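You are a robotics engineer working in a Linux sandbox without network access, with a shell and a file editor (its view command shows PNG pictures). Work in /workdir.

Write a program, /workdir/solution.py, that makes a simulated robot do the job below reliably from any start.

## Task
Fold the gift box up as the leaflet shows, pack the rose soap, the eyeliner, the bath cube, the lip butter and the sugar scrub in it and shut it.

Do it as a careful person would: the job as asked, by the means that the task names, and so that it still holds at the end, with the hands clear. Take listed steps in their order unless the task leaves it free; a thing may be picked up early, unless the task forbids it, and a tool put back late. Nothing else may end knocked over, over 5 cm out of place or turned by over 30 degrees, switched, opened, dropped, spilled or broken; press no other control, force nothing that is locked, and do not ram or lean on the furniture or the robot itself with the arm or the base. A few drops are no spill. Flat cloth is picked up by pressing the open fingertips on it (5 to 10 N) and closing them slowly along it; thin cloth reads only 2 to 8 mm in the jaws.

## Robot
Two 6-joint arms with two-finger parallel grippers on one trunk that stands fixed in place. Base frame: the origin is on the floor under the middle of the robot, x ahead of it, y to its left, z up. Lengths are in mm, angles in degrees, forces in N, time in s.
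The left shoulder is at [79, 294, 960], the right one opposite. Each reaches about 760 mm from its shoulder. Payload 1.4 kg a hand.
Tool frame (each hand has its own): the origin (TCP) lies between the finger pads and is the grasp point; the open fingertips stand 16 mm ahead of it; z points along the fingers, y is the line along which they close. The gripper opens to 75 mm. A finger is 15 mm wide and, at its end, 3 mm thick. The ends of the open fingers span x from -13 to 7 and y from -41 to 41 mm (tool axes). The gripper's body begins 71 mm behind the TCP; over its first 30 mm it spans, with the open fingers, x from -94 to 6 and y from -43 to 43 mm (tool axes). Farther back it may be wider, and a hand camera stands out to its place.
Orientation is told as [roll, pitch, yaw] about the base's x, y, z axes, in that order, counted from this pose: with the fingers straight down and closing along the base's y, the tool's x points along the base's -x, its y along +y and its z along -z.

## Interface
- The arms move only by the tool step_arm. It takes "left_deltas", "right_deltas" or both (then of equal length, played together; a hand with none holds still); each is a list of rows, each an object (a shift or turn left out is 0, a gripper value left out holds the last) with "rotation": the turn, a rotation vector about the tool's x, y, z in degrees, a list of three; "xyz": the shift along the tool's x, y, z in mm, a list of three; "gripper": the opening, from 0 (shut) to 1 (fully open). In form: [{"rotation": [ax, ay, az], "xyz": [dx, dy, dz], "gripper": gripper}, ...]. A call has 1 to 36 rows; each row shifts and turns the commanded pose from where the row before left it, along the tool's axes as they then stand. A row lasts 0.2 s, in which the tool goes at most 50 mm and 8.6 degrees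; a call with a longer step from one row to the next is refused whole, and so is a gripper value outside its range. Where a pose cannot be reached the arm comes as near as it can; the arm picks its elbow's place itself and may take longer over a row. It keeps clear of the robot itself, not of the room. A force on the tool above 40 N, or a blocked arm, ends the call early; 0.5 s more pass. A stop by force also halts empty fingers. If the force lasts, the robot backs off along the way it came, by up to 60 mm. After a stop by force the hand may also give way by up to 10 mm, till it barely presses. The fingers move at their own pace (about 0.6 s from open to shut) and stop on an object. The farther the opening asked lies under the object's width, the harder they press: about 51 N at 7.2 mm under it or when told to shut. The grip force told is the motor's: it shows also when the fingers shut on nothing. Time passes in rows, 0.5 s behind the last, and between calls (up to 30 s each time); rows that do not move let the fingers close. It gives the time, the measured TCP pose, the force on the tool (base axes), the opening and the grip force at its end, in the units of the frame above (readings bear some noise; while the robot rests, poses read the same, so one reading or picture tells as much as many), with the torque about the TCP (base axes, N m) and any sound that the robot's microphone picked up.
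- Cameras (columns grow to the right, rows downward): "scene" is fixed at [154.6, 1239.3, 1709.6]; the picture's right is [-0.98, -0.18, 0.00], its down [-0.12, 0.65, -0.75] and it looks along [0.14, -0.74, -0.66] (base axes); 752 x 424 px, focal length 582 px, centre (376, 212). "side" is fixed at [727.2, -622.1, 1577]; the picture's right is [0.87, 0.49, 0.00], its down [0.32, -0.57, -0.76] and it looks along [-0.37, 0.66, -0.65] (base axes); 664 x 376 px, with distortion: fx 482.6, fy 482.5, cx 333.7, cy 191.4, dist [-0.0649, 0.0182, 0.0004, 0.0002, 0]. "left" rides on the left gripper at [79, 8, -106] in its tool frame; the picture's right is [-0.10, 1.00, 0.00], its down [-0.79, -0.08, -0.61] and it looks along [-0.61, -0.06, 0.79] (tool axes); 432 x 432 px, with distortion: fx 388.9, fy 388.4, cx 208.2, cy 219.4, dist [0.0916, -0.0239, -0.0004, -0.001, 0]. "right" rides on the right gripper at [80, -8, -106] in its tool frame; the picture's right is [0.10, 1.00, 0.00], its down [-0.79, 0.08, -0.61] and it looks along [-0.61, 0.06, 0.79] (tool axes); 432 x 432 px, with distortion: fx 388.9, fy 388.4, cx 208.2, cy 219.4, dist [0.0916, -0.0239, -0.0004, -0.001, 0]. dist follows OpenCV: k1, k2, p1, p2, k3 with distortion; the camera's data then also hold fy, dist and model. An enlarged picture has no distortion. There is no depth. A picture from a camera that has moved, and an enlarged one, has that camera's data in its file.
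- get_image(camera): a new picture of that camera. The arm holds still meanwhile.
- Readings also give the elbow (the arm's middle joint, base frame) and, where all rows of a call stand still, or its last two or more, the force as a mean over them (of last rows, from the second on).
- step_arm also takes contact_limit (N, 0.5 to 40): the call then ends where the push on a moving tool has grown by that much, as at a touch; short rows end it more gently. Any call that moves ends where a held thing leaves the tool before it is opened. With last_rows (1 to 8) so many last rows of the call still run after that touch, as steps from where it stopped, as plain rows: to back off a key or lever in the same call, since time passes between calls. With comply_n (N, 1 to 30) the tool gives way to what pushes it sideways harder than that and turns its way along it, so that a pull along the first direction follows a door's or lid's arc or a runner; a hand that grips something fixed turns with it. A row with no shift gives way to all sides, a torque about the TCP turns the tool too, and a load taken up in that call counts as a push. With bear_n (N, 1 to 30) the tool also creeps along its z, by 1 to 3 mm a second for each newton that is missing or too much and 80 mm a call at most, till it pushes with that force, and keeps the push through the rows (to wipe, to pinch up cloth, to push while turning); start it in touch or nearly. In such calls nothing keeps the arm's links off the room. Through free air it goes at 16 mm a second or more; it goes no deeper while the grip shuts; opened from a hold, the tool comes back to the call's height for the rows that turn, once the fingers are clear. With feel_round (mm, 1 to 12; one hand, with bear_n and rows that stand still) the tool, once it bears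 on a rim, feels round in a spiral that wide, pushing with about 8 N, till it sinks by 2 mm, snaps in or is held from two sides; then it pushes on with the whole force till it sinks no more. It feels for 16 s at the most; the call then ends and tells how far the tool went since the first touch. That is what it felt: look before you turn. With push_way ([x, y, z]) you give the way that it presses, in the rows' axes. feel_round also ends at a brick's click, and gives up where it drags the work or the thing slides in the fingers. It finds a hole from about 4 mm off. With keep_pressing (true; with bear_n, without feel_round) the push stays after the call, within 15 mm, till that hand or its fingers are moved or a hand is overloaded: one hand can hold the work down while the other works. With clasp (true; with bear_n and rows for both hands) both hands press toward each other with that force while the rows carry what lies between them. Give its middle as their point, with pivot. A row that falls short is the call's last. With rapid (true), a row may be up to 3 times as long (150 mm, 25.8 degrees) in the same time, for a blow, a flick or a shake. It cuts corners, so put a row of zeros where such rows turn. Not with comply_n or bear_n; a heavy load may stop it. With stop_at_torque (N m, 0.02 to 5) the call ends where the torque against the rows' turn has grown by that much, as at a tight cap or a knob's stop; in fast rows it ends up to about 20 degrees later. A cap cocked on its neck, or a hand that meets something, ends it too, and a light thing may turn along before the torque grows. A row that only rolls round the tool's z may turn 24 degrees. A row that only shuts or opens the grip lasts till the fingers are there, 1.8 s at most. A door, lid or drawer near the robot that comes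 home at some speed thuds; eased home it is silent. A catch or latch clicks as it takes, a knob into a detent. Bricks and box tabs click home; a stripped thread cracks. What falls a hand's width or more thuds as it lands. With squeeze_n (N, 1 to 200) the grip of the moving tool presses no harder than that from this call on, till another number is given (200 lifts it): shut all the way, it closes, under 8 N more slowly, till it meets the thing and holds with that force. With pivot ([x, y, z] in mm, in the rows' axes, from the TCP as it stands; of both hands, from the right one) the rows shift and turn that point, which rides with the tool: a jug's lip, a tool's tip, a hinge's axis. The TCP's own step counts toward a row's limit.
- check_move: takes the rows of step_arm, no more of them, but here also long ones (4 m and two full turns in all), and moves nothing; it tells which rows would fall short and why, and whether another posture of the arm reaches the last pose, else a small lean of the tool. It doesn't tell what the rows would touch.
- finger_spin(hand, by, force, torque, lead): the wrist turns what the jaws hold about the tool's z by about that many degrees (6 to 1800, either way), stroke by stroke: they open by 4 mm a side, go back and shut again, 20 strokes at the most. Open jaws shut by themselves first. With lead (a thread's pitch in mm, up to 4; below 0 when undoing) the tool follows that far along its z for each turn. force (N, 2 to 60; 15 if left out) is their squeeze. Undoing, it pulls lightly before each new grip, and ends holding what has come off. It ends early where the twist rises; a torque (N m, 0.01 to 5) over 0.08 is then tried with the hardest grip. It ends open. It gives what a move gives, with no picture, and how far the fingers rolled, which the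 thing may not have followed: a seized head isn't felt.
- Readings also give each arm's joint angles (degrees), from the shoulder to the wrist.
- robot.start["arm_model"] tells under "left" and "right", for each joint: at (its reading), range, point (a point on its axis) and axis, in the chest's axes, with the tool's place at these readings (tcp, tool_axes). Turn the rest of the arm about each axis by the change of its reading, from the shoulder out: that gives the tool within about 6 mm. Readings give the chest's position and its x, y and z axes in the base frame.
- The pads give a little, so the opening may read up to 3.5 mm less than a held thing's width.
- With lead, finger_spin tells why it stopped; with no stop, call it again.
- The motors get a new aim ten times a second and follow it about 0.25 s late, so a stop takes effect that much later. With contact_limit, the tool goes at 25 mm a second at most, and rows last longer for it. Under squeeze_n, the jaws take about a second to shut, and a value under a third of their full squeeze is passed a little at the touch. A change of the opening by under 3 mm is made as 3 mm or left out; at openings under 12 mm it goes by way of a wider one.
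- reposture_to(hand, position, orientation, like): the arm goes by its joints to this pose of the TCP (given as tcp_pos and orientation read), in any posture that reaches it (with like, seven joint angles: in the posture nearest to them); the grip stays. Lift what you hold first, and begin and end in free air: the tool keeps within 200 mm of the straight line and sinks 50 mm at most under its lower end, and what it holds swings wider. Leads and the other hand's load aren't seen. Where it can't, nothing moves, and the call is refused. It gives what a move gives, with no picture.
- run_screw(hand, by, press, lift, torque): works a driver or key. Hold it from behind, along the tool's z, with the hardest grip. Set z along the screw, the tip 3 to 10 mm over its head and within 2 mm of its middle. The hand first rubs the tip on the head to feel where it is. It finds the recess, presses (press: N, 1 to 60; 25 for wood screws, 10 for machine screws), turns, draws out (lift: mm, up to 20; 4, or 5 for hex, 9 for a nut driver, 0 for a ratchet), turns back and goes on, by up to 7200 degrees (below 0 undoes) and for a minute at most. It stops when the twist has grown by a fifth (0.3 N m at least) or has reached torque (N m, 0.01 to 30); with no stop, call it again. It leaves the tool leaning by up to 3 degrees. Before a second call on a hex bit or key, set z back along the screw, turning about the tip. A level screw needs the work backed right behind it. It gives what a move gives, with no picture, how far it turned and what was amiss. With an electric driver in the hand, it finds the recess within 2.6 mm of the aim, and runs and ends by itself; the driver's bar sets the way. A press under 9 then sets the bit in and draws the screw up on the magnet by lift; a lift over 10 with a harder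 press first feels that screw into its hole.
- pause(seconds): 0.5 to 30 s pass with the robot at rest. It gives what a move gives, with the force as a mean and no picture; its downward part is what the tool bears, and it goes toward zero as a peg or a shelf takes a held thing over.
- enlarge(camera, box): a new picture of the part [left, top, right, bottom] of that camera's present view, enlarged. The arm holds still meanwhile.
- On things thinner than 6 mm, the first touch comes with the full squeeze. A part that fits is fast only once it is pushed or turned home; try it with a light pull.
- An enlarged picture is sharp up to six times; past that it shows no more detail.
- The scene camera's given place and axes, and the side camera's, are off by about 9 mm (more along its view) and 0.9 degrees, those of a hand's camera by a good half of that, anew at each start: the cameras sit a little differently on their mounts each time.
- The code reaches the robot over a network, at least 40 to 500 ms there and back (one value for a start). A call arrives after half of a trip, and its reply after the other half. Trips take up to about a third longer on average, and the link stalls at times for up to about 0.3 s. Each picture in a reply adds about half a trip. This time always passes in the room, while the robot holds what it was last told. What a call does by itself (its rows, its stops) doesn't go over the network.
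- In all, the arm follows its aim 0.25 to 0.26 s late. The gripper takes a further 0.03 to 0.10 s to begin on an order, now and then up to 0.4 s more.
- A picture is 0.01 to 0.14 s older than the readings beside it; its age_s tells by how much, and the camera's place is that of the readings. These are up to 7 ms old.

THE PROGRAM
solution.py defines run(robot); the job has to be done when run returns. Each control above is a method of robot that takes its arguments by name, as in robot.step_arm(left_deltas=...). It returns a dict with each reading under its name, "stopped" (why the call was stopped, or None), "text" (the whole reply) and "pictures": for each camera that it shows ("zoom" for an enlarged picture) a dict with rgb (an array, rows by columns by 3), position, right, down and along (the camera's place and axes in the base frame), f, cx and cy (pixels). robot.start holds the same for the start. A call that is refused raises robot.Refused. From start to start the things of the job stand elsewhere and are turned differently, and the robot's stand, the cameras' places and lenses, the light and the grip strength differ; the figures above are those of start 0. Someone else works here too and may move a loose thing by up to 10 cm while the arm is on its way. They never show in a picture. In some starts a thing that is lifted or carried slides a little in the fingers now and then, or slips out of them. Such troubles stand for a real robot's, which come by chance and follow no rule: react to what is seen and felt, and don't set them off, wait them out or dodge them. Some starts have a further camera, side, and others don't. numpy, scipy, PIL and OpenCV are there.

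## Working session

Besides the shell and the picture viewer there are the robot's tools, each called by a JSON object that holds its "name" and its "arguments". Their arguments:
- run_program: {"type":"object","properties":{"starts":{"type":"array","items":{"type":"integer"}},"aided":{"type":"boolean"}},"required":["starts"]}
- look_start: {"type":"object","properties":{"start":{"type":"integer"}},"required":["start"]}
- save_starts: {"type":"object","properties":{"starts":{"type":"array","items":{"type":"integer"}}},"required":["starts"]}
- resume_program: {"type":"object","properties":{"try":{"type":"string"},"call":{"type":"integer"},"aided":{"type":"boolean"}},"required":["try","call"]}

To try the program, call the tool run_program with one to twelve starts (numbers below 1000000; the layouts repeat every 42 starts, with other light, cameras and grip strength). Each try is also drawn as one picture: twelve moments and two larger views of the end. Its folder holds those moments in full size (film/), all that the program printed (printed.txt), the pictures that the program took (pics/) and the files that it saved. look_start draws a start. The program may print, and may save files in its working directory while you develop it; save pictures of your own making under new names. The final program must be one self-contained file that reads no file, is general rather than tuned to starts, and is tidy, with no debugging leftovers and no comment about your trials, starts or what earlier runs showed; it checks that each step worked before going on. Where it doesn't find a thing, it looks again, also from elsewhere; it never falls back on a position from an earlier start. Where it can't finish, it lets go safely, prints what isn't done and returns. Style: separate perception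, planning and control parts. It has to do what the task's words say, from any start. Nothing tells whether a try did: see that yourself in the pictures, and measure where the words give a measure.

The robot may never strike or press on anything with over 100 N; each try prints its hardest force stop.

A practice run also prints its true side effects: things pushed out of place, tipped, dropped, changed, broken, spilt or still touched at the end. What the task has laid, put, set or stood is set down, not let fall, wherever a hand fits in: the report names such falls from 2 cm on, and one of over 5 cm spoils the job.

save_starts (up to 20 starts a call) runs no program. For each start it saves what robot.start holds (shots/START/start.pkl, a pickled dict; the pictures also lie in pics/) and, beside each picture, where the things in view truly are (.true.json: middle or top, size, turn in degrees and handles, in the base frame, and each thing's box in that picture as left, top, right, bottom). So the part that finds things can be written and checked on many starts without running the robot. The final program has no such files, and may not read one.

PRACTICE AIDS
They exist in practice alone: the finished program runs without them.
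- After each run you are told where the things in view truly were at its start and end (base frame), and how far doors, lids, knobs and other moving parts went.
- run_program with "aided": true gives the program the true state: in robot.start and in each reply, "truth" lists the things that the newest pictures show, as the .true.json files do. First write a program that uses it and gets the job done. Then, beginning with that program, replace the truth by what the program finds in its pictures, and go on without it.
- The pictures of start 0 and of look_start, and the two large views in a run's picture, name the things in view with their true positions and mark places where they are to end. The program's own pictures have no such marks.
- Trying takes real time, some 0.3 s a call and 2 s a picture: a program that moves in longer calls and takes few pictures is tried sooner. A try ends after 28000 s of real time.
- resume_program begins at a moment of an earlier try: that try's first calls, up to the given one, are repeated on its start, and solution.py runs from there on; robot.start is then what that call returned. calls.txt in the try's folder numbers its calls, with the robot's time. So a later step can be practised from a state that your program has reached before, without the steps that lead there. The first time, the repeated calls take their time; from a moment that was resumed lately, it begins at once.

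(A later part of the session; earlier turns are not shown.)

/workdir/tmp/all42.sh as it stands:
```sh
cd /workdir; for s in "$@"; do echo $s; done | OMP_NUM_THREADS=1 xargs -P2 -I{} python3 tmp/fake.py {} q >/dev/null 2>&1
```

{"name": "resume_program", "arguments": {"try": "053_start48", "call": 343, "aided": true}}

```text
start 48: the program ran to its end; ended at 1908 s after 864 calls; force stops 0; side effects: none; picture: runs/054_start48/film.png
truly, at the start (base frame, mm): gift box middle [420.0, 95.0, 741.0], turned 24.0 degrees; rose soap middle [494.0, -188.0, 750.0], turned 163.0 degrees; gift box inside top [419.0, 97.0, 743.0], turned 24.0 degrees; eyeliner middle [364.0, -172.0, 749.0], turned -4.0 degrees; bath cube middle [398.0, -257.0, 750.0], turned 159.0 degrees; lip butter middle [320.0, -278.0, 749.0], turned -2.0 degrees; sugar scrub middle [501.0, -297.0, 750.0], turned -154.0 degrees; gift box left side middle [321.0, 52.0, 741.0], turned to 0.0 degrees (shut 90.0, open 0.0); gift box left front ear middle [366.0, -51.0, 741.0], turned to -0.0 degrees (shut 90.0, open 0.0); gift box left back ear middle [276.0, 155.0, 741.0], turned to 0.0 degrees (shut 90.0, open 0.0); gift box front wall middle [465.0, -9.0, 741.0], turned to -0.0 degrees (shut 90.0, open 0.0); gift box wall top middle [477.0, -36.0, 741.0], turned to -0.0 degrees (shut 90.0, open 0.0); gift box inner wall middle [489.0, -63.0, 741.0], turned to -0.0 degrees (shut 90.0, open 0.0); gift box back wall middle [374.0, 199.0, 741.0], turned to -0.0 degrees (shut 90.0, open 0.0); gift box left lid wing middle [240.0, 262.0, 741.0], turned to 0.0 degrees (shut 90.0, open 0.0); gift box right side middle [519.0, 138.0, 741.0], turned to -0.0 degrees (shut 90.0,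 open 0.0)
truly, at the end (base frame, mm): gift box middle [427.0, 56.0, 742.0], turned 17.0 degrees; rose soap middle [494.0, -188.0, 750.0], turned 163.0 degrees; gift box inside top [427.0, 57.0, 743.0], turned 17.0 degrees; eyeliner middle [364.0, -172.0, 749.0], turned -4.0 degrees; bath cube middle [398.0, -257.0, 750.0], turned 159.0 degrees; lip butter middle [320.0, -278.0, 749.0], turned -2.0 degrees; sugar scrub middle [501.0, -297.0, 750.0], turned -154.0 degrees; gift box inner wall middle [466.0, -75.0, 783.0], turned to 84.9 degrees (shut 90.0, open 0.0); gift box left front ear middle [398.0, -41.0, 772.0], turned to 88.8 degrees (shut 90.0, open 0.0); gift box wall top middle [467.0, -79.0, 757.0], turned to 7.3 degrees (shut 90.0, open 0.0); gift box front wall middle [459.0, -52.0, 749.0], turned to 15.4 degrees (shut 90.0, open 0.0); gift box right front ear middle [514.0, -22.0, 771.0], turned to 58.4 degrees (shut 90.0, open 0.0); gift box left side middle [346.0, 32.0, 768.0], turned to 82.6 degrees (shut 90.0, open 0.0); gift box right side middle [509.0, 80.0, 768.0], turned to 81.4 degrees (shut 90.0, open 0.0); gift box left back ear middle [348.0, 124.0, 772.0], turned to 80.3 degrees (shut 90.0, open 0.0); gift box right back ear middle [457.0, 154.0, 772.0], turned to 84.8 degrees (shut 90.0, open 0.0)
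truly, parts that move: gift box left side turns from 90 (shut) to 0 (open) degrees: 0 at the start, 0 to 141.7 on the way, 82.6 at the end; gift box left front ear turns from 90 (shut) to 0 (open) degrees: -0 at the start, -11.5 to 160.2 on the way, 88.8 at the end; gift box left back ear turns from 90 (shut) to 0 (open) degrees: 0 at the start, -11.7 to 147.8 on the way, 80.3 at the end; gift box front wall turns from 90 (shut) to 0 (open) degrees: -0 at the start, -0.1 to 91.2 on the way, 15.4 at the end; gift box wall top turns from 90 (shut) to 0 (open) degrees: -0 at the start, -0 to 22.9 on the way, 7.3 at the end; gift box inner wall turns from 90 (shut) to 0 (open) degrees: -0 at the start, -0 to 152.7 on the way, 84.9 at the end; gift box back wall turns from 90 (shut) to 0 (open) degrees: -0 at the start, -0.2 to 0.4 on the way, -0 at the end; gift box left lid wing turns from 90 (shut) to 0 (open) degrees: 0 at the start, 0 to 0 on the way, 0 at the end
```

```bash
cd /workdir; pkill -f all42.sh; pkill xargs; pkill -f fake.py; grep -v "look\|sight\|  mark" runs/054_start48/log.txt | cut -c1-200 | head -150
```

```text
MARK fold_sides 343 t589 wall918 cpu1 386,160,0 fro=51 inn=67 lbe=82 lfe=89 ls=84 rbe=86 rfe=83 rs=82
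MARK fold_ears 343 t589 wall918 cpu1 386,160,0 fro=51 inn=67 lbe=82 lfe=89 ls=84 rbe=86 rfe=83 rs=82
PLAN 343 1s l at [-51  47   4] z [-0.3 -0.  -1. ] x [-1.  -0.   0.3] c9 | r at [ -43 -188   30] z [ 0.5  0.6 -0.6] x [-0.9  0.4 -0.4] c8
  move #345 t593 l [-51.2  46.8  14.2] tilt-0.1 F [-1  0  1] w0.0/0 g44 | 386,160,0 fro=51 inn=67 lbe=82 lfe=89 ls=84 rbe=86 rfe=83 rs=82
  touch #349 t597 l [-50.2  48.8   7. ] tilt0.1 F [1 1 7] w0.0/0 g43 | 386,160,0 fro=51 inn=67 lbe=82 lfe=89 ls=84 rbe=86 rfe=83 rs=82
  insist #350 t598 l [-53.1  50.8   7.3] tilt0.3 F [ 1 -1 22] w0.0/0 g44 | 386,160,0 fro=51 inn=67 lbe=82 lfe=89 ls=84 rbe=86 rfe=83 rs=82
  insist #353 t603 r [ -43.2 -170.1   31.1] tilt-45.1 F [ 0 -1  1] w0.0/0 g39 | 386,160,0 fro=51 inn=67 lbe=82 lfe=89 ls=84 rbe=86 rs=82 top=9
  insist #354 t605 r [ -43.4 -171.5   29.1] tilt-47.7 F [ 0 -1  2] w0.0/0 g39 | 386,160,0 fro=51 inn=67 lbe=82 lfe=89 ls=84 rbe=86 rs=82 top=9
  insist #355 t606 r [ -44.8 -131.7   79.9] tilt-43.3 F [ 0  0 -2] w0.0/0 g39 | 386,160,0 fro=51 inn=67 lbe=82 lfe=89 ls=84 rbe=86 rfe=83 top=9
  insist #356 t608 r [ -43.4 -108.8   92.6] tilt-31.6 F [-2 -2  1] w0.0/0 g39 | 386,160,0 fro=51 inn=67 lbe=82 lfe=89 ls=84 rbe=86 rfe=83 top=9
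  insist #357 t609 r [-44.4 -81.5  94.6] tilt-16.0 F [-2 -4  0] w0.0/0 g39 | 386,160,0 fro=60 inn=68 lbe=82 lfe=89 ls=84 rbe=86 rfe=83 top=9
  insist #358 t610 r [-44.4 -67.1  86. ] tilt-13.1 F [-1 -3  0] w26.0/26 g0 | 386,160,0 fro=57 inn=79 lbe=82 lfe=89 ls=84 rbe=86 rfe=83 top=10
  insist #359 t612 r [-46.2 -71.2  78.4] tilt-10.2 F [1 2 1] w45.6/46 g0 | 386,160,0 fro=46 inn=88 lbe=82 lfe=89 ls=84 rbe=86 rfe=83 top=11
  insist #360 t613 r [-45.2 -78.9  65.5] tilt-5.0 F [0 0 3] w51.6/52 g0 | 386,160,0 fro=33 inn=99 lbe=82 lfe=89 ls=84 rbe=86 rfe=83 top=12
  insist #361 t614 r [-45.5 -81.8  52.3] tilt0.9 F [-1 -2  2] w51.6/52 g0 | 386,160,0 fro=24 inn=111 lbe=82 lfe=89 ls=84 rbe=86 rfe=83 top=14
  insist #362 t616 r [-43.4 -84.5  39. ] tilt1.4 F [2 2 2] w46.0/46 g0 | 386,160,0 fro=16 inn=128 lbe=82 lfe=89 ls=84 rbe=86 rfe=83 top=15
  insist #363 t617 r [-43.2 -87.8  30.5] tilt1.9 F [0 0 4] w36.0/36 g0 | 386,160,0 fro=12 inn=138 lbe=82 lfe=89 ls=84 rbe=86 rfe=83 top=17
  insist #364 t619 r [-43.1 -93.1  22. ] tilt2.2 F [-2 -3  2] w24.0/24 g0 | 386,160,0 fro=9 inn=148 lbe=82 lfe=89 ls=84 rbe=86 rfe=83 top=18
  insist #365 t620 r [-42.4 -89.9  21.1] tilt1.5 F [-1  0  2] w12.6/13 g1 | 386,160,0 fro=12 inn=153 lbe=82 lfe=84 ls=85 rbe=86 rfe=84 top=17
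  insist #366 t622 r [-41.6 -83.1  19.7] tilt-0.4 F [-1  3  0] w2.2/0 g30 | 386,160,0 fro=20 inn=152 lbe=82 lfe=89 ls=85 rbe=86 rfe=86 top=15
  insist #367 t624 l [-53.2  53.8  79.1] tilt0.2 F [ 0  0 -2] w0.0/0 g44 | 386,160,0 fro=20 inn=152 lbe=82 lfe=89 ls=86 rbe=86 rfe=86 top=15
  touch #374 t633 l [ 71.2 -80.6  56.6] tilt0.0 F [ 2 -2  3] w0.0/0 g44 | 386,158,0 fro=20 inn=152 lbe=82 lfe=89 ls=86 rbe=86 rfe=87 rs=81 top=15
  lock #376 t635 l [ 61.3 -80.7  53.3] tilt-2.4 F [ 0  0 11] w0.0/0 g44 | 386,158,1 fro=20 inn=152 lbe=82 lfe=89 ls=86 rbe=86 rfe=86 rs=91 top=15
  lock #377 t637 l [ 62.1 -81.5  54.4] tilt-2.5 F [ 0  0 21] w0.0/0 g44 | 386,158,1 fro=20 inn=152 lbe=82 lfe=89 ls=86 rbe=86 rfe=87 rs=91 top=15
  grip #378 t638 r [-41.9 -85.5  19.9] tilt-0.0 F [0 1 1] w13.2/13 g0 | 385,157,2 fro=11 inn=151 lbe=82 lfe=89 ls=84 rbe=86 rfe=86 rs=92 top=14
  grip #379 t640 r [-42.2 -88.7  19.4] tilt0.5 F [0 1 4] w2.2/0 g58 | 385,157,1 fro=18 inn=90 lbe=82 lfe=89 ls=85 rbe=86 rfe=87 rs=92 top=8
  lock #380 t641 l [ 59.  -81.5  52.7] tilt-3.1 F [-1  3 28] w0.0/0 g44 | 385,157,1 fro=18 inn=90 lbe=82 lfe=89 ls=85 rbe=86 rfe=87 rs=92 top=8
  grip #381 t642 r [-44.9 -94.2  17.1] tilt2.0 F [0 0 0] w13.2/13 g0 | 385,157,1 fro=18 inn=90 lbe=82 lfe=87 ls=84 rbe=86 rfe=87 rs=92 top=8
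  grip #382 t644 r [-44.  -93.3  16.7] tilt1.7 F [ 0 -4  0] w2.4/0 g58 | 382,154,4 fro=19 inn=90 lbe=82 lfe=87 ls=84 rbe=86 rfe=87 rs=92 top=8
  lock #383 t645 l [ 57.9 -81.5  48.5] tilt-3.7 F [ 2  3 30] w0.0/0 g44 | 382,154,4 fro=19 inn=90 lbe=82 lfe=87 ls=84 rbe=86 rfe=87 rs=92 top=8
  grip #384 t646 r [-46.5 -97.5  14.2] tilt2.4 F [0 2 0] w12.4/13 g0 | 382,154,4 fro=19 inn=90 lbe=82 lfe=87 ls=84 rbe=86 rfe=87 rs=92 top=8
  grip #385 t648 r [-46.2 -95.5  15.1] tilt2.0 F [-1 -4  0] w2.6/0 g58 | 381,153,4 fro=23 inn=90 lbe=82 lfe=86 ls=84 rbe=86 rfe=88 rs=92 top=8
  lock #386 t649 l [ 57.9 -81.5  48.5] tilt-3.7 F [ 0  2 29] w0.0/0 g44 | 381,153,4 fro=23 inn=90 lbe=82 lfe=86 ls=84 rbe=86 rfe=88 rs=92 top=8
  grip #387 t651 r [-46.5 -96.2  15. ] tilt2.3 F [ 0 -2  0] w12.6/13 g0 | 381,153,4 fro=23 inn=90 lbe=82 lfe=86 ls=84 rbe=86 rfe=88 rs=92 top=8
  grip #388 t652 r [-44.6 -95.3  16.2] tilt2.1 F [-1 -5  0] w2.8/0 g58 | 381,153,4 fro=23 inn=90 lbe=82 lfe=86 ls=84 rbe=86 rfe=88 rs=92 top=8
  lock #389 t653 l [ 57.5 -81.1  48.6] tilt-3.8 F [-1  3 32] w0.0/0 g43 | 381,153,4 fro=23 inn=90 lbe=82 lfe=86 ls=84 rbe=86 rfe=88 rs=92 top=8
  grip #390 t655 r [-44.2 -95.6  15.7] tilt1.8 F [ 0 -1  0] w12.6/13 g0 | 381,153,4 fro=24 inn=90 lbe=82 lfe=86 ls=84 rbe=86 rfe=88 rs=92 top=8
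  grip #391 t657 r [-43.4 -96.1  15.6] tilt1.7 F [ 0 -3  2] w2.4/0 g58 | 381,153,4 fro=24 inn=90 lbe=82 lfe=86 ls=84 rbe=86 rfe=88 rs=92 top=8
  insist #392 t659 l [ 56.3 -82.  120.4] tilt-3.6 F [ 4 -4  0] w0.0/0 g44 | 382,156,4 fro=24 inn=90 lbe=82 lfe=86 ls=85 rbe=86 rfe=83 rs=82 top=8
  insist #394 t666 r [-43.8 -91.9  87.3] tilt0.5 F [ 0  2 -1] w54.0/54 g0 | 382,154,4 fro=24 inn=81 lbe=82 lfe=86 ls=84 rbe=86 rfe=83 rs=82 top=7
SEEN n5 383,149,4 fro=24 inn=60(-21) lbe=82 lfe=85 ls=85 rbe=87 rfe=84 rs=82 top=29(+22)
WRONG None {'top': np.float64(22.23247975880362), 'inner': np.float64(-20.87895089787734)} [ 1.6 -4.9  0.1]
PLAN 403 1s l at [-51  48   4] z [-0.3  0.  -1. ] x [-1.   0.1  0.3] c9 | r at [ -43 -188   30] z [ 0.5  0.6 -0.6] x [-0.9  0.4 -0.4] c8
  move #405 t680 l [-46.   50.9  14.4] tilt0.4 F [0 0 1] w0.0/0 g41 | 382,154,4 fro=24 inn=81 lbe=82 lfe=86 ls=84 rbe=86 rfe=83 rs=82
  touch #408 t683 l [-52.   46.7   6.9] tilt-0.2 F [1 1 9] w0.0/0 g41 | 382,154,4 fro=24 inn=81 lbe=82 lfe=86 ls=84 rbe=86 rfe=83 rs=82
  insist #409 t685 l [-53.5  48.9   7.5] tilt0.2 F [ 1 -1 23] w0.0/0 g42 | 382,154,4 fro=24 inn=81 lbe=82 lfe=86 ls=84 rbe=86 rfe=83 rs=82
  insist #413 t690 r [ -45.4 -173.2   30.8] tilt-44.8 F [-1  0  0] w0.0/0 g40 | 382,154,4 fro=24 inn=81 lbe=82 lfe=86 ls=84 rbe=86 rs=82 top=7
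  insist #414 t692 r [ -45.  -172.7   30.4] tilt-47.6 F [-2  0  0] w0.0/0 g40 | 382,154,4 fro=24 inn=81 lbe=82 lfe=86 ls=84 rbe=86 rs=82 top=7
  insist #415 t693 r [ -47.  -134.4   75.1] tilt-43.0 F [-1  0 -1] w0.0/0 g40 | 382,154,4 fro=24 inn=81 lbe=82 lfe=86 ls=84 rbe=86 rfe=83 top=7
  insist #416 t694 r [ -45.4 -109.6   89. ] tilt-31.1 F [-3 -2  1] w0.0/0 g40 | 382,154,4 fro=24 inn=81 lbe=82 lfe=86 ls=84 rbe=86 rfe=83 top=7
  insist #417 t696 r [-44.2 -81.   92.8] tilt-16.1 F [-2 -2  0] w0.0/0 g40 | 382,154,4 fro=24 inn=81 lbe=82 lfe=86 ls=84 rbe=86 rfe=83 top=7
  insist #418 t697 r [-48.4 -65.8  84.7] tilt-13.1 F [-2 -4  0] w26.2/26 g0 | 382,154,4 fro=24 inn=81 lbe=82 lfe=86 ls=84 rbe=86 rfe=83 top=7
  insist #419 t699 r [-47.6 -73.8  73.7] tilt-9.7 F [-1 -2  2] w46.2/46 g0 | 382,154,4 fro=24 inn=81 lbe=82 lfe=86 ls=84 rbe=86 rfe=83 top=7
  insist #420 t700 r [-47.4 -79.1  60.1] tilt-4.7 F [0 0 0] w52.2/52 g0 | 382,154,4 fro=24 inn=81 lbe=82 lfe=86 ls=84 rbe=86 rfe=83 top=7
  insist #421 t701 r [-48.1 -83.8  47.8] tilt0.9 F [-2 -3  1] w52.2/52 g0 | 382,154,4 fro=24 inn=81 lbe=82 lfe=86 ls=84 rbe=86 rfe=83 top=7
  insist #422 t703 r [-49.9 -87.8  33.6] tilt1.5 F [0 0 1] w46.0/46 g0 | 382,154,4 fro=21 inn=81 lbe=82 lfe=86 ls=84 rbe=86 rfe=83 top=7
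  insist #423 t704 r [-49.1 -90.9  25.5] tilt2.1 F [1 0 0] w36.0/36 g0 | 382,154,4 fro=21 inn=81 lbe=82 lfe=86 ls=84 rbe=86 rfe=83 top=7
  insist #424 t706 r [-47.7 -96.1  19. ] tilt2.4 F [1 0 1] w24.0/24 g0 | 382,154,4 fro=21 inn=81 lbe=82 lfe=86 ls=84 rbe=86 rfe=83 top=7
  insist #425 t707 r [-45.7 -93.3  15.5] tilt1.9 F [-2 -2  1] w10.0/13 g0 | 382,154,4 fro=24 inn=80 lbe=82 lfe=76 ls=84 rbe=86 rfe=83 top=7
  insist #426 t710 r [-44.8 -87.1  14.3] tilt-0.0 F [-1  1  0] w2.2/0 g30 | 383,152,5 fro=24 inn=80 lbe=82 lfe=88 ls=81 rbe=86 rfe=83 top=7
  insist #427 t712 l [-57.5  48.1  78.5] tilt-0.3 F [-2  1 -1] w0.0/0 g41 | 383,151,5 fro=24 inn=80 lbe=82 lfe=88 ls=81 rbe=86 rfe=83 top=7
  touch #432 t720 l [ 70.1 -81.8  56.4] tilt0.0 F [ 2 -2  3] w0.0/0 g41 | 383,150,5 fro=24 inn=80 lbe=82 lfe=89 ls=81 rbe=86 rfe=83 rs=82 top=7
  lock #434 t722 l [ 64.  -83.   54.7] tilt-1.6 F [-3  2 10] w0.0/0 g41 | 383,150,6 fro=23 inn=80 lbe=82 lfe=89 ls=81 rbe=86 rfe=81 rs=89 top=7
  lock #435 t723 l [ 60.5 -82.9  54. ] tilt-2.2 F [ 0 -1 22] w0.0/0 g42 | 383,150,6 inn=80 lbe=82 lfe=89 ls=81 rbe=86 rfe=80 rs=92 top=7
  grip #436 t725 r [-48.  -92.8  15. ] tilt2.5 F [-1 -1  1] w13.4/13 g0 | 383,150,6 inn=80 lbe=82 lfe=84 ls=81 rbe=86 rfe=80 rs=92 top=7
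  grip #437 t726 r [-48.3 -90.8  14.5] tilt1.8 F [ 0 -2  4] w2.4/0 g58 | 381,147,7 inn=80 lbe=82 lfe=88 ls=81 rbe=86 rfe=80 rs=92 top=7
  lock #438 t728 l [ 58.8 -81.3  51.9] tilt-2.7 F [-1  2 27] w0.0/0 g41 | 381,147,7 inn=80 lbe=82 lfe=88 ls=81 rbe=86 rfe=80 rs=92 top=7
  grip #439 t729 r [-47.8 -92.2  14.2] tilt2.3 F [-1  0  0] w12.4/13 g0 | 381,147,7 inn=80 lbe=82 lfe=88 ls=81 rbe=86 rfe=80 rs=92 top=7
  grip #440 t730 r [-47.6 -90.9  14.4] tilt1.6 F [1 0 1] w2.4/0 g58 | 381,147,8 inn=80 lbe=82 lfe=88 ls=80 rbe=86 rfe=80 rs=92 top=7
  lock #441 t732 l [ 57.6 -80.2  48.8] tilt-3.3 F [ 1  1 30] w0.0/0 g41 | 381,147,8 inn=80 lbe=82 lfe=88 ls=80 rbe=86 rfe=80 rs=92 top=7
  grip #442 t733 r [-48.3 -93.6  14.5] tilt2.5 F [0 1 0] w13.6/13 g0 | 381,147,7 inn=80 lbe=82 lfe=88 ls=80 rbe=86 rfe=80 rs=92 top=7
  grip #443 t734 r [-47.9 -92.1  13.9] tilt2.0 F [ 1 -1  2] w2.6/0 g58 | 380,146,8 inn=80 lbe=82 lfe=87 ls=80 rbe=86 rfe=80 rs=92 top=7
  lock #444 t736 l [ 57.6 -80.2  48.8] tilt-3.3 F [ 1  1 30] w0.0/0 g41 | 380,146,8 inn=80 lbe=82 lfe=87 ls=80 rbe=86 rfe=79 rs=92 top=7
  grip #445 t737 r [-47.7 -92.3  14.4] tilt1.9 F [0 1 0] w12.6/13 g0 | 380,146,8 inn=80 lbe=82 lfe=87 ls=80 rbe=86 rfe=79 rs=92 top=7
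  grip #446 t739 r [-47.1 -91.9  14.6] tilt1.7 F [ 1 -2  2] w2.6/0 g58 | 380,146,8 inn=80 lbe=82 lfe=87 ls=80 rbe=86 rfe=79 rs=92 top=7
  lock #447 t740 l [ 57.1 -80.4  47.8] tilt-3.3 F [ 3  0 33] w0.0/0 g41 | 380,146,8 inn=80 lbe=82 lfe=87 ls=80 rbe=86 rfe=79 rs=92 top=7
  grip #448 t741 r [-48.1 -93.5  14.7] tilt2.6 F [ 0 -2  1] w12.4/13 g0 | 380,146,8 inn=80 lbe=82 lfe=87 ls=80 rbe=86 rfe=79 rs=92 top=7
  grip #449 t743 r [-48.  -92.6  14.3] tilt1.9 F [ 1 -1  1] w2.6/0 g58 | 379,146,8 inn=80 lbe=82 lfe=87 ls=80 rbe=86 rfe=79 rs=92 top=7
  insist #450 t745 l [ 52.6 -83.3 115.5] tilt-3.5 F [-3  2 -1] w0.0/0 g41 | 380,147,8 fro=12 inn=80 lbe=82 lfe=87 ls=80 rbe=86 rfe=80 rs=82 top=7
  insist #452 t751 r [-48.9 -92.7  84.3] tilt1.6 F [ 0 -1 -2] w54.2/54 g0 | 380,148,8 fro=12 inn=80 lbe=82 lfe=86 ls=80 rbe=86 rfe=80 rs=82 top=7
SEEN n3 381,143,8 fro=10(-2) inn=62(-18) lbe=82 lfe=87 ls=81 rbe=87 rfe=80 rs=83 top=27(+20)
WRONG None {'top': np.float64(20.044976720627204), 'inner': np.float64(-18.164396569287916)} [ 1.9 -4.4  0. ]
PLAN 457 0s Sweep ls a81 in52 top25 lean0 K2.1
  touch #465 t770 l [-64.9   0.3   4.4] tilt-0.3 F [-3 -1 11] w74.4/75 g0 | 380,148,8 fro=12 lbe=82 lfe=86 ls=80 rbe=86 rfe=80 rs=82 top=7
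  insist #467 t774 l [-59.6  -0.5  18.9] tilt25.5 F [-1 -1  6] w56.0/57 g1 | 386,149,8 fro=12 inn=80 lbe=82 lfe=86 ls=92 rbe=86 rfe=79 rs=81
  insist #469 t780 l [-66.5   1.9  77.4] tilt0.3 F [ 2 -1  0] w75.0/75 g0 | 387,149,8 fro=12 inn=80 lbe=82 lfe=86 ls=84 rbe=86 rfe=79 rs=81
SEEN n2 388,144,8 fro=10(-2) inn=63(-17) lbe=82 lfe=87 ls=85 rbe=87 rfe=80 rs=83 top=27(+20)
WRONG None {'top': np.float64(19.79241753053185), 'inner': np.float64(-17.37571122833498)} [ 1.8 -4.5  0.3]
PLAN 472 1s l at [-51  48   4] z [-0.3  0.  -1. ] x [-1.   0.1  0.3] c9 | r at [ -43 -188   30] z [ 0.5  0.6 -0.6] x [-0.9  0.4 -0.4] c8
  touch #477 t791 l [-51.   49.4   6.7] tilt0.0 F [1 0 8] w0.0/0 g39 | 387,149,8 fro=12 lbe=82 lfe=86 ls=84 rbe=86 rfe=79 rs=81
  insist #478 t792 l [-51.2  49.8   7.6] tilt0.2 F [ 0  0 25] w0.0/0 g39 | 387,149,9 fro=12 lbe=82 lfe=86 ls=84 rbe=86 rfe=79 rs=81
  insist #483 t800 r [ -45.3 -175.2   28.3] tilt-45.1 F [-1 -1  2] w0.0/0 g45 | 387,149,9 fro=12 inn=80 lbe=82 lfe=86 ls=84 rbe=86 rs=81 top=7
  insist #484 t801 r [ -44.7 -175.    28.3] tilt-47.7 F [-1  1  1] w0.0/0 g44 | 387,149,9 fro=12 inn=80 lbe=82 lfe=86 ls=84 rbe=86 rs=81 top=7
  insist #485 t802 r [ -47.4 -137.8   73.3] tilt-43.1 F [ 1  1 -2] w0.0/0 g44 | 387,149,9 fro=14 inn=80 lbe=82 lfe=86 ls=84 rbe=86 rfe=79 top=7
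  insist #486 t804 r [ -43.9 -109.6   90.4] tilt-31.1 F [ 0  0 -1] w0.0/0 g44 | 387,149,9 fro=14 inn=80 lbe=82 lfe=86 ls=84 rbe=86 rfe=79 top=7
  insist #487 t805 r [-44.1 -84.5  92.4] tilt-16.3 F [-1 -3  0] w0.0/0 g45 | 387,149,9 fro=14 inn=80 lbe=82 lfe=86 ls=84 rbe=86 rfe=79 top=7
  insist #488 t807 r [-47.7 -69.8  85.2] tilt-13.0 F [0 0 1] w26.0/26 g0 | 387,149,9 fro=14 inn=80 lbe=82 lfe=86 ls=84 rbe=86 rfe=79 top=7
  insist #489 t808 r [-48.6 -78.4  75. ] tilt-9.6 F [1 0 2] w45.8/46 g0 | 387,149,9 fro=14 inn=80 lbe=82 lfe=86 ls=84 rbe=86 rfe=79 top=7
  insist #490 t809 r [-49.5 -87.5  57. ] tilt-4.3 F [-2 -2  1] w51.8/52 g0 | 387,149,9 fro=14 inn=80 lbe=82 lfe=86 ls=84 rbe=86 rfe=79 top=7
  insist #491 t811 r [-48.  -86.2  47.8] tilt0.8 F [-3 -3  1] w51.8/52 g0 | 387,149,9 fro=14 inn=80 lbe=82 lfe=86 ls=84 rbe=86 rfe=79 top=7
  insist #492 t812 r [-50.  -91.7  34.8] tilt1.5 F [0 0 1] w45.8/46 g0 | 387,149,9 fro=14 inn=80 lbe=82 lfe=86 ls=84 rbe=86 rfe=79 top=7
  insist #493 t814 r [-49.3 -95.8  24.8] tilt2.4 F [1 2 0] w35.8/36 g0 | 387,149,9 fro=14 inn=80 lbe=82 lfe=86 ls=84 rbe=86 rfe=79 top=7
  insist #494 t815 r [ -48.2 -100.2   17.5] tilt2.7 F [1 3 0] w23.6/24 g1 | 387,149,9 fro=14 inn=80 lbe=82 lfe=80 ls=84 rbe=86 rfe=79 top=7
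  insist #495 t816 r [-45.6 -96.2  14. ] tilt1.8 F [0 2 0] w12.0/13 g1 | 387,149,9 fro=14 inn=80 lbe=82 lfe=73 ls=85 rbe=86 rfe=79 top=7
  insist #496 t819 r [-44.7 -86.8  14.9] tilt-0.3 F [-1  2  1] w2.2/0 g30 | 387,148,9 fro=15 inn=80 lbe=82 lfe=88 ls=84 rbe=86 rfe=79 top=7
  insist #497 t821 l [-52.9  46.7  77.3] tilt-0.1 F [0 0 0] w0.0/0 g39 | 387,148,9 fro=15 inn=80 lbe=82 lfe=88 ls=84 rbe=86 rfe=79 top=7
  touch #505 t830 l [ 71.  -79.1  57.2] tilt0.2 F [-2  1  3] w0.0/0 g39 | 388,146,9 fro=15 inn=80 lbe=82 lfe=88 ls=84 rbe=86 rfe=80 rs=82 top=7
  lock #508 t833 l [ 63.2 -80.5  54.6] tilt-2.1 F [-1 -1  8] w0.0/0 g39 | 387,146,10 fro=11 inn=80 lbe=82 lfe=88 ls=84 rbe=86 rfe=79 rs=90 top=7
  lock #509 t835 l [ 61.4 -80.4  53.7] tilt-2.8 F [-1  2 21] w0.0/0 g40 | 387,146,10 inn=80 lbe=82 lfe=88 ls=84 rbe=86 rfe=78 rs=92 top=7
  grip #510 t836 r [-42.  -95.   13.9] tilt2.1 F [0 1 2] w13.2/13 g0 | 387,146,10 inn=80 lbe=82 lfe=86 ls=84 rbe=86 rfe=78 rs=92 top=7
  grip #511 t838 r [-42.4 -92.7  13.2] tilt1.6 F [-2 -3  4] w2.4/0 g58 | 385,142,12 inn=80 lbe=82 lfe=87 ls=84 rbe=86 rfe=78 rs=92 top=7
  lock #512 t839 l [ 59.6 -80.8  52.1] tilt-3.4 F [-1  1 28] w0.0/0 g39 | 385,142,12 inn=80 lbe=82 lfe=87 ls=84 rbe=86 rfe=78 rs=92 top=7
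  grip #513 t840 r [-43.6 -97.   12.2] tilt2.6 F [ 1  1 -1] w13.4/13 g0 | 385,142,12 inn=80 lbe=82 lfe=87 ls=84 rbe=86 rfe=78 rs=92 top=7
  grip #514 t842 r [-42.6 -95.1  12.2] tilt1.8 F [ 0 -2  3] w2.4/0 g58 | 384,141,13 inn=80 lbe=82 lfe=86 ls=83 rbe=86 rfe=78 rs=92 top=7
  lock #515 t843 l [ 58.  -80.6  48.4] tilt-3.8 F [-2  2 30] w0.0/0 g39 | 384,141,13 inn=80 lbe=82 lfe=86 ls=83 rbe=86 rfe=78 rs=92 top=7
  grip #516 t844 r [-43.4 -97.1  12.6] tilt2.6 F [ 0 -1  1] w12.4/13 g0 | 384,141,13 inn=80 lbe=82 lfe=86 ls=83 rbe=86 rfe=78 rs=92 top=7
  grip #517 t846 r [-42.7 -95.6  12.6] tilt1.9 F [ 0 -2  2] w2.6/0 g58 | 384,141,13 inn=80 lbe=82 lfe=86 ls=83 rbe=86 rfe=78 rs=92 top=7
  lock #518 t847 l [ 57.8 -80.9  48.3] tilt-3.9 F [-1  2 30] w0.0/0 g39 | 384,141,13 inn=80 lbe=82 lfe=86 ls=83 rbe=86 rfe=78 rs=92 top=7
  grip #519 t848 r [-43.  -98.2  11.8] tilt2.3 F [ 0 -2  1] w12.6/13 g0 | 384,141,13 inn=80 lbe=82 lfe=86 ls=83 rbe=86 rfe=78 rs=92 top=7
  grip #520 t850 r [-42.7 -95.8  13. ] tilt2.1 F [ 2 -2  3] w2.6/0 g58 | 383,140,13 inn=80 lbe=82 lfe=86 ls=83 rbe=86 rfe=78 rs=92 top=7
  lock #521 t851 l [ 57.7 -81.   48.4] tilt-4.0 F [ 2  1 33] w0.0/0 g39 | 383,140,13 inn=80 lbe=82 lfe=86 ls=83 rbe=86 rfe=78 rs=92 top=7
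  grip #522 t853 r [-42.3 -96.4  13.1] tilt2.3 F [0 0 0] w12.6/13 g0 | 383,140,13 inn=80 lbe=82 lfe=86 ls=83 rbe=86 rfe=78 rs=92 top=7
  grip #523 t854 r [-41.9 -95.8  13.2] tilt2.1 F [ 0 -2  3] w2.8/0 g58 | 383,140,13 inn=80 lbe=82 lfe=86 ls=83 rbe=86 rfe=78 rs=92 top=7
  insist #524 t856 l [ 55.7 -75.9 114.8] tilt-4.4 F [-2  0 -1] w0.0/0 g40 | 383,143,13 fro=12 inn=80 lbe=82 lfe=86 ls=83 rbe=86 rfe=78 rs=82 top=7
  insist #526 t862 r [-45.  -98.2  80.5] tilt1.1 F [ 0  0 -1] w54.0/54 g0 | 383,138,13 fro=12 inn=80 lbe=82 lfe=85 ls=83 rbe=86 rfe=78 rs=82 top=7
SEEN n3 385,133,13 fro=10(-2) inn=62(-18) lbe=82 lfe=86 ls=84 rbe=87 rfe=79 rs=83 top=27(+20)
WRONG None {'top': np.float64(19.72616624196703), 'inner': np.float64(-17.9107016788383)} [ 2.4 -4.9  0.1]
TROUBLE 531 the front wall's tabs don't take
SEEN n2 384,133,12 fro=10(-2) inn=62(-18) lbe=82 lfe=86 ls=84 rbe=87 rfe=79 rs=82 top=27(+20)
WRONG None {'top': np.float64(19.790676587796206), 'inner': np.float64(-17.719431835929107)} [ 2.  -4.7 -0. ]
PLAN 536 1s l at [-24  48   3] z [ 0.  0. -1.] x [-1.  -0.3  0. ] c6 | r at [ -43 -188   30] z [ 0.5  0.6 -0.6] x [-0.9  0.4 -0.4] c11
  move #538 t886 l [-24.5  47.4  13.3] tilt-0.2 F [1 0 1] w0.0/0 g39 | 383,138,13 fro=12 lbe=82 lfe=85 ls=83 rbe=86 rfe=78 rs=82
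  touch #543 t890 l [-24.3  49.    5. ] tilt-0.3 F [-1  1  8] w0.0/0 g39 | 383,138,13 fro=12 lbe=82 lfe=85 ls=83 rbe=86 rfe=78 rs=82
  insist #544 t892 l [-25.6  48.2   5.3] tilt-0.1 F [ 0  0 28] w0.0/0 g39 | 383,138,13 fro=12 lbe=82 lfe=85 ls=83 rbe=86 rfe=78 rs=82
  insist #548 t897 r [ -44.6 -170.8   30.6] tilt-45.0 F [ 0  0 -1] w0.0/0 g40 | 383,138,13 fro=12 inn=80 lbe=82 lfe=85 ls=83 rbe=86 rs=82 top=7
  insist #549 t898 r [ -41.5 -170.6   30.4] tilt-47.7 F [-1  0  1] w0.0/0 g39 | 383,138,13 fro=12 inn=80 lbe=82 lfe=85 ls=83 rbe=86 rs=82 top=7
  insist #550 t900 r [ -45.7 -132.4   72.4] tilt-43.4 F [ 0 -1 -1] w0.0/0 g39 | 383,138,13 fro=18 inn=82 lbe=82 lfe=85 ls=83 rbe=86 rs=82 top=7
  insist #551 t901 r [ -44.4 -105.9   89.4] tilt-31.4 F [ 0  0 -1] w0.0/0 g40 | 383,138,13 fro=19 inn=83 lbe=82 lfe=85 ls=83 rbe=86 rs=82 top=7
  insist #552 t903 r [-46.6 -78.5  94.9] tilt-16.5 F [-1 -2  0] w0.0/0 g40 | 383,138,13 fro=19 inn=83 lbe=82 lfe=85 ls=83 rbe=86 rs=82 top=7
  insist #553 t904 r [-48.6 -63.1  89.2] tilt-13.3 F [1 1 0] w25.6/26 g0 | 383,138,13 fro=19 inn=83 lbe=82 lfe=85 ls=83 rbe=86 rs=82 top=7
  insist #554 t905 r [-48.8 -71.6  77.7] tilt-10.0 F [ 0 -2  1] w46.2/46 g0 | 383,138,13 fro=19 inn=83 lbe=82 lfe=85 ls=83 rbe=86 rs=82 top=7
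  insist #555 t907 r [-47.8 -78.7  63.2] tilt-4.6 F [-1 -2  0] w52.2/52 g0 | 383,138,13 fro=19 inn=83 lbe=82 lfe=85 ls=83 rbe=86 rfe=78 top=7
  insist #556 t908 r [-47.1 -79.4  51.5] tilt0.5 F [-2 -3  0] w52.2/52 g0 | 383,138,13 fro=19 inn=83 lbe=82 lfe=85 ls=83 rbe=86 rfe=78 top=7
  insist #557 t910 r [-47.9 -84.3  39.2] tilt1.1 F [1 0 0] w46.2/46 g0 | 383,138,13 fro=19 inn=83 lbe=82 lfe=85 ls=83 rbe=86 rfe=78 top=7
  insist #558 t911 r [-48.3 -88.5  29.2] tilt2.0 F [-2 -2  0] w36.2/36 g0 | 383,138,13 fro=19 inn=83 lbe=82 lfe=85 ls=83 rbe=86 rfe=78 top=7
  insist #559 t912 r [-44.3 -95.4  23.8] tilt2.3 F [ 1  2 -1] w24.4/24 g0 | 383,138,13 fro=19 inn=83 lbe=82 lfe=85 ls=83 rbe=86 rfe=78 top=7
  insist #560 t914 r [-45.8 -97.3  18.1] tilt2.6 F [-2  0  0] w14.4/13 g0 | 383,138,13 fro=19 inn=83 lbe=82 lfe=76 ls=83 rbe=86 rfe=78 top=7
  insist #561 t916 r [-45.6 -85.6  17.7] tilt0.1 F [1 2 1] w2.2/0 g30 | 384,137,14 fro=19 inn=83 lbe=82 lfe=89 ls=82 rbe=86 rfe=78 top=7
  insist #562 t918 l [-28.7  46.6  79.1] tilt-0.7 F [ 0  0 -2] w0.0/0 g39 | 384,137,14 fro=19 inn=83 lbe=82 lfe=88 ls=82 rbe=86 rfe=78 top=7
  touch #569 t927 l [ 66.9 -80.6  58.8] tilt0.1 F [0 1 0] w0.0/0 g39 | 385,135,14 fro=19 inn=83 lbe=82 lfe=89 ls=82 rbe=86 rfe=78 rs=82 top=7
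```

```bash
cd /workdir; for s in 45 46 47 49 50 51 52 57 58 59 61; do echo "== $s"; grep -B4 -A12 -m1 "  lock #" runs/053_start$s/log.txt | grep -v "look\|mark" | grep " r \[\|SOUND\|SEEN" | sed -E 's/ (lbe|rbe)=[0-9]+//g' | cut -c1-160; done | head -90
```

```text
== 45
  insist #322 t666 r [-48.5 -81.1  16.6] tilt0.5 F [0 1 2] w8.4/0 g35 | 382,136,1 fro=90 inn=122 lfe=90 ls=88 rfe=90 top=58
  SOUND 332 ['heard: click, click']
  grip #332 t682 r [-49.6 -85.1  15.2] tilt1.1 F [ 0 -1  1] w13.7/13 g0 | 381,134,1 fro=90 inn=99 lfe=90 ls=89 rfe=90 rs=89 top=81
  grip #333 t684 r [-49.3 -85.1  15.3] tilt1.2 F [0 1 1] w8.7/0 g51 | 380,133,2 fro=90 inn=99 lfe=90 ls=89 rfe=90 rs=89 top=82
  insist #335 t688 r [-52.2 -85.7  79.3] tilt1.8 F [0 0 0] w38.8/39 g0 | 380,133,2 fro=90 inn=99 lfe=90 ls=89 rfe=90 rs=89 top=80
SEEN n3 384,132,1 fro=91 inn=90(-10) lfe=88 ls=90 rfe=88 rs=90 top=90(+10)
== 46
  insist #331 t754 r [-40.5 -79.7  24.9] tilt-0.4 F [-3  1  6] w8.2/0 g40 | 393,133,1 fro=90 inn=122 lfe=90 ls=88 rfe=90 top=57
  SOUND 341 ['heard: click, click']
  grip #341 t771 r [-40.6 -84.2  20.4] tilt-0.1 F [1 5 0] w13.6/13 g1 | 392,132,1 fro=90 inn=100 lfe=90 ls=89 rfe=90 rs=89 top=81
  grip #342 t773 r [-41.  -84.7  20.2] tilt0.2 F [0 1 0] w8.8/0 g59 | 391,131,2 fro=90 inn=100 lfe=90 ls=89 rfe=90 rs=89 top=81
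  insist #344 t777 r [-40.9 -83.9  80.5] tilt0.3 F [ 0  0 -2] w38.8/39 g0 | 392,130,2 fro=90 inn=100 lfe=90 ls=89 rfe=90 rs=89 top=79
SEEN n3 391,129,1 fro=89 inn=90(-9) lfe=88 ls=89 rfe=88 rs=90 top=90(+11)
== 47
  insist #358 t652 r [-29.8 -82.2  21. ] tilt-1.1 F [-1  4  8] w8.4/0 g33 | 390,135,-1 fro=90 inn=122 lfe=90 ls=88 rfe=90 top=58
  SOUND 368 ['heard: click, click']
  grip #368 t666 r [-34.4 -92.4  16. ] tilt-0.2 F [-1  1  4] w13.8/13 g1 | 388,132,1 fro=90 inn=98 lfe=90 ls=89 rfe=90 rs=89 top=83
  grip #369 t668 r [-34.9 -92.3  14.9] tilt0.4 F [0 2 0] w8.9/0 g52 | 386,131,2 fro=90 inn=97 lfe=90 ls=89 rfe=90 rs=89 top=84
  insist #371 t672 r [ -32.1 -102.1   76.9] tilt1.7 F [-1  0 -1] w38.6/39 g0 | 387,129,1 fro=90 inn=97 lfe=90 ls=89 rfe=90 rs=89 top=82
SEEN n3 389,133,1 fro=90 inn=90(-7) lfe=88 ls=90 rfe=88 rs=90 top=90(+8)
== 49
  insist #429 t958 r [-40.3 -81.6  26.1] tilt-0.1 F [-3  0 11] w8.2/0 g29 | 386,135,-2 fro=90 inn=121 lfe=90 ls=88 rfe=90 top=58
  grip #438 t975 r [-42.4 -84.6  21.3] tilt-0.1 F [0 1 2] w13.5/13 g1 | 385,134,-1 fro=90 inn=107 lfe=90 ls=88 rfe=90 rs=88 top=70
  grip #439 t976 r [-42.3 -85.5  20.5] tilt0.1 F [0 1 2] w8.6/0 g52 | 385,133,-1 fro=90 inn=108 lfe=90 ls=88 rfe=90 rs=88 top=73
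  SOUND 441 ['heard: click, click']
  grip #441 t980 r [-46.  -88.8  19.6] tilt1.1 F [-1  0  0] w12.5/13 g1 | 383,132,0 fro=90 inn=91 lfe=90 ls=89 rfe=90 rs=89 top=89
  grip #442 t981 r [-44.7 -88.3  18.8] tilt1.2 F [-1  0  1] w8.9/0 g52 | 383,131,1 fro=90 inn=91 lfe=90 ls=89 rfe=90 rs=89 top=90
  insist #444 t986 r [-47.  -87.5  89. ] tilt1.6 F [ 0 -1 -2] w38.9/39 g0 | 383,131,0 fro=90 inn=91 lfe=90 ls=89 rfe=90 rs=89 top=88
== 50
  insist #437 t922 r [-48.7 -81.3  22.4] tilt-0.2 F [0 3 4] w8.4/0 g30 | 408,189,10 fro=90 inn=122 lfe=90 ls=88 rfe=90 top=58
  grip #448 t940 r [-47.7 -80.6  22.1] tilt-0.6 F [0 1 0] w13.5/13 g0 | 408,188,10 fro=90 inn=105 lfe=90 ls=88 rfe=90 rs=88 top=70
  grip #449 t942 r [-48.3 -81.8  21.9] tilt-0.1 F [-1 -2  0] w8.4/0 g52 | 408,188,10 fro=90 inn=108 lfe=90 ls=88 rfe=90 rs=88 top=73
  SOUND 451 ['heard: click, click']
  grip #451 t945 r [-47.9 -81.4  22.5] tilt-0.3 F [0 1 0] w13.5/13 g0 | 408,188,10 fro=90 inn=93 lfe=90 ls=89 rfe=90 rs=89 top=88
  grip #452 t946 r [-48.7 -81.8  21.7] tilt-0.3 F [ 1  3 -1] w8.6/0 g52 | 408,188,10 fro=90 inn=92 lfe=90 ls=89 rfe=90 rs=89 top=88
  insist #454 t951 r [-50.1 -81.   92.7] tilt-0.2 F [ 1  0 -1] w38.6/39 g0 | 408,188,10 fro=90 inn=92 lfe=90 ls=89 rfe=90 rs=89 top=87
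== 51
  insist #460 t939 r [-38.1 -82.1  20.5] tilt0.1 F [-1  2 10] w8.4/0 g33 | 435,96,-9 fro=90 inn=122 lfe=90 ls=88 rs=88 top=58
  SOUND 472 ['heard: click, click']
  grip #472 t955 r [-38.9 -85.2  14.6] tilt0.5 F [0 0 1] w13.4/13 g0 | 435,95,-9 fro=90 inn=97 lfe=90 ls=89 rfe=90 rs=89 top=83
  grip #473 t956 r [-38.8 -85.3  14.2] tilt0.5 F [0 2 2] w8.6/0 g59 | 434,94,-8 fro=90 inn=97 lfe=90 ls=89 rfe=90 rs=89 top=83
  insist #475 t960 r [-36.6 -79.9  79.7] tilt0.5 F [-2 -2  0] w38.6/39 g0 | 434,94,-8 fro=90 inn=97 lfe=90 ls=89 rfe=90 rs=89 top=82
SEEN n3 438,92,-8 fro=91 inn=90(-7) lfe=88 ls=90 rfe=88 rs=90 top=90(+8)
== 52
  insist #428 t897 r [-40.4 -81.5  29.9] tilt-0.5 F [ 0  4 14] w8.8/0 g25 | 400,184,-5 fro=91 inn=123 lfe=90 ls=87 rfe=90 top=55
  SOUND 438 ['heard: click, click']
  grip #438 t915 r [-42.7 -85.7  23. ] tilt0.0 F [-1  1  3] w13.7/13 g0 | 400,184,-5 fro=90 inn=98 lfe=90 ls=89 rfe=90 rs=89 top=82
  grip #439 t916 r [-41.9 -84.5  22.9] tilt0.3 F [-2  0  5] w8.7/0 g55 | 399,183,-4 fro=90 inn=97 lfe=90 ls=89 rfe=90 rs=89 top=83
  insist #441 t921 r [-40.9 -85.8  93.6] tilt0.5 F [-1  0  0] w38.6/39 g0 | 399,182,-4 fro=90 inn=97 lfe=90 ls=89 rfe=90 rs=89 top=82
SEEN n3 403,181,-4 fro=90 inn=90(-7) lfe=88 ls=89 rfe=88 rs=90 top=90(+8)
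== 57
  insist #337 t643 r [-43.1 -82.5  23.7] tilt0.2 F [-4  0 10] w8.4/0 g26 | 398,137,0 fro=90 inn=122 lfe=90 ls=88 rfe=90 top=58
  grip #347 t657 r [-41.9 -83.7  21.4] tilt0.1 F [-1  0  4] w12.5/13 g2 | 397,136,1 fro=90 inn=108 lfe=90 ls=88 rfe=90 rs=88 top=70
  grip #348 t659 r [-42.3 -84.   20.7] tilt0.7 F [-1  0  2] w8.6/0 g57 | 397,135,0 fro=90 inn=106 lfe=90 ls=89 rfe=90 rs=89 top=74
  SOUND 350 ['heard: click, click']
  grip #350 t661 r [-44.2 -87.8  17.1] tilt1.4 F [0 1 0] w12.7/13 g1 | 396,134,1 fro=90 inn=92 lfe=90 ls=89 rfe=90 rs=89 top=89
  grip #351 t663 r [-44.4 -87.5  16.6] tilt1.5 F [-1  2  0] w8.9/0 g57 | 395,133,2 fro=90 inn=91 lfe=90 ls=89 rfe=90 rs=89 top=90
  insist #353 t667 r [-45.6 -89.3  81.4] tilt1.7 F [ 0  0 -2] w38.8/39 g0 | 396,133,1 fro=90 inn=92 lfe=90 ls=89 rfe=90 rs=89 top=88
== 58
  insist #416 t879 r [-39.9 -81.7  22.8] tilt-0.3 F [-2  3  6] w8.4/0 g39 | 402,136,0 fro=90 inn=122 lfe=90 ls=88 rfe=90 top=57
  SOUND 426 ['heard: click, click']
  grip #426 t896 r [-39.5 -87.4  19.4] tilt0.3 F [0 3 2] w13.5/13 g0 | 402,134,1 fro=90 inn=98 lfe=90 ls=89 rfe=90 rs=89 top=83
  grip #427 t897 r [-40.  -87.3  18.8] tilt0.3 F [0 5 4] w8.6/0 g52 | 401,133,1 fro=90 inn=97 lfe=90 ls=89 rfe=90 rs=89 top=83
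  insist #429 t902 r [-39.3 -89.6  78.5] tilt1.2 F [-1  0 -1] w38.6/39 g0 | 401,132,1 fro=90 inn=98 lfe=90 ls=89 rfe=90 rs=89 top=82
SEEN n3 394,131,1 fro=90 inn=90(-8) lfe=88 ls=90 rfe=88 rs=90 top=90(+9)
== 59
  insist #372 t815 r [-42.8 -82.1  14.7] tilt0.1 F [0 3 2] w8.4/0 g35 | 387,136,-2 fro=90 inn=122 lfe=90 ls=88 rfe=90 top=58
  SOUND 384 ['heard: click, click']
  grip #384 t836 r [-44.5 -88.3  12. ] tilt1.4 F [0 0 2] w13.7/13 g1 | 387,133,-1 fro=90 inn=99 lfe=90 ls=89 rfe=90 rs=89 top=81
  grip #385 t838 r [-44.  -88.8  12. ] tilt1.3 F [0 1 0] w8.8/0 g52 | 385,132,0 fro=90 inn=99 lfe=90 ls=89 rfe=90 rs=89 top=81
  insist #387 t842 r [-46.3 -91.1  77.1] tilt2.8 F [-2 -3 -1] w38.6/39 g0 | 386,132,0 fro=90 inn=100 lfe=90 ls=89 rfe=90 rs=89 top=80
SEEN n3 376,134,0 fro=90 inn=90(-9) lfe=88 ls=90 rfe=88 rs=90 top=91(+11)
== 61
  insist #347 t665 r [-41.5 -81.   22.6] tilt-0.3 F [-4  1 11] w8.4/0 g27 | 395,138,-2 fro=90 inn=122 lfe=90 ls=88 rfe=90 top=58
  grip #357 t680 r [-42.6 -84.5  16.2] tilt0.3 F [-1  1  2] w13.6/13 g1 | 394,137,-1 fro=90 inn=109 lfe=90 ls=88 rfe=90 rs=88 top=69
  grip #358 t681 r [-42.9 -85.   16.1] tilt0.4 F [0 2 1] w8.7/0 g52 | 394,136,-1 fro=90 inn=107 lfe=90 ls=88 rfe=90 rs=88 top=73
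  SOUND 360 ['heard: click, click']
  grip #360 t684 r [-45.3 -89.2  13.2] tilt1.1 F [1 1 0] w12.7/13 g1 | 392,134,0 fro=90 inn=92 lfe=90 ls=89 rfe=90 rs=89 top=88
  grip #361 t685 r [-44.3 -89.3  13.7] tilt1.1 F [1 3 0] w9.0/0 g52 | 391,134,1 fro=90 inn=92 lfe=90 ls=89 rfe=90 rs=89 top=88
  insist #363 t689 r [-45.9 -86.9  80.1] tilt0.8 F [ 2  3 -1] w38.8/39 g0 | 392,133,0 fro=90 inn=92 lfe=90 ls=89 rfe=90 rs=89 top=87
```

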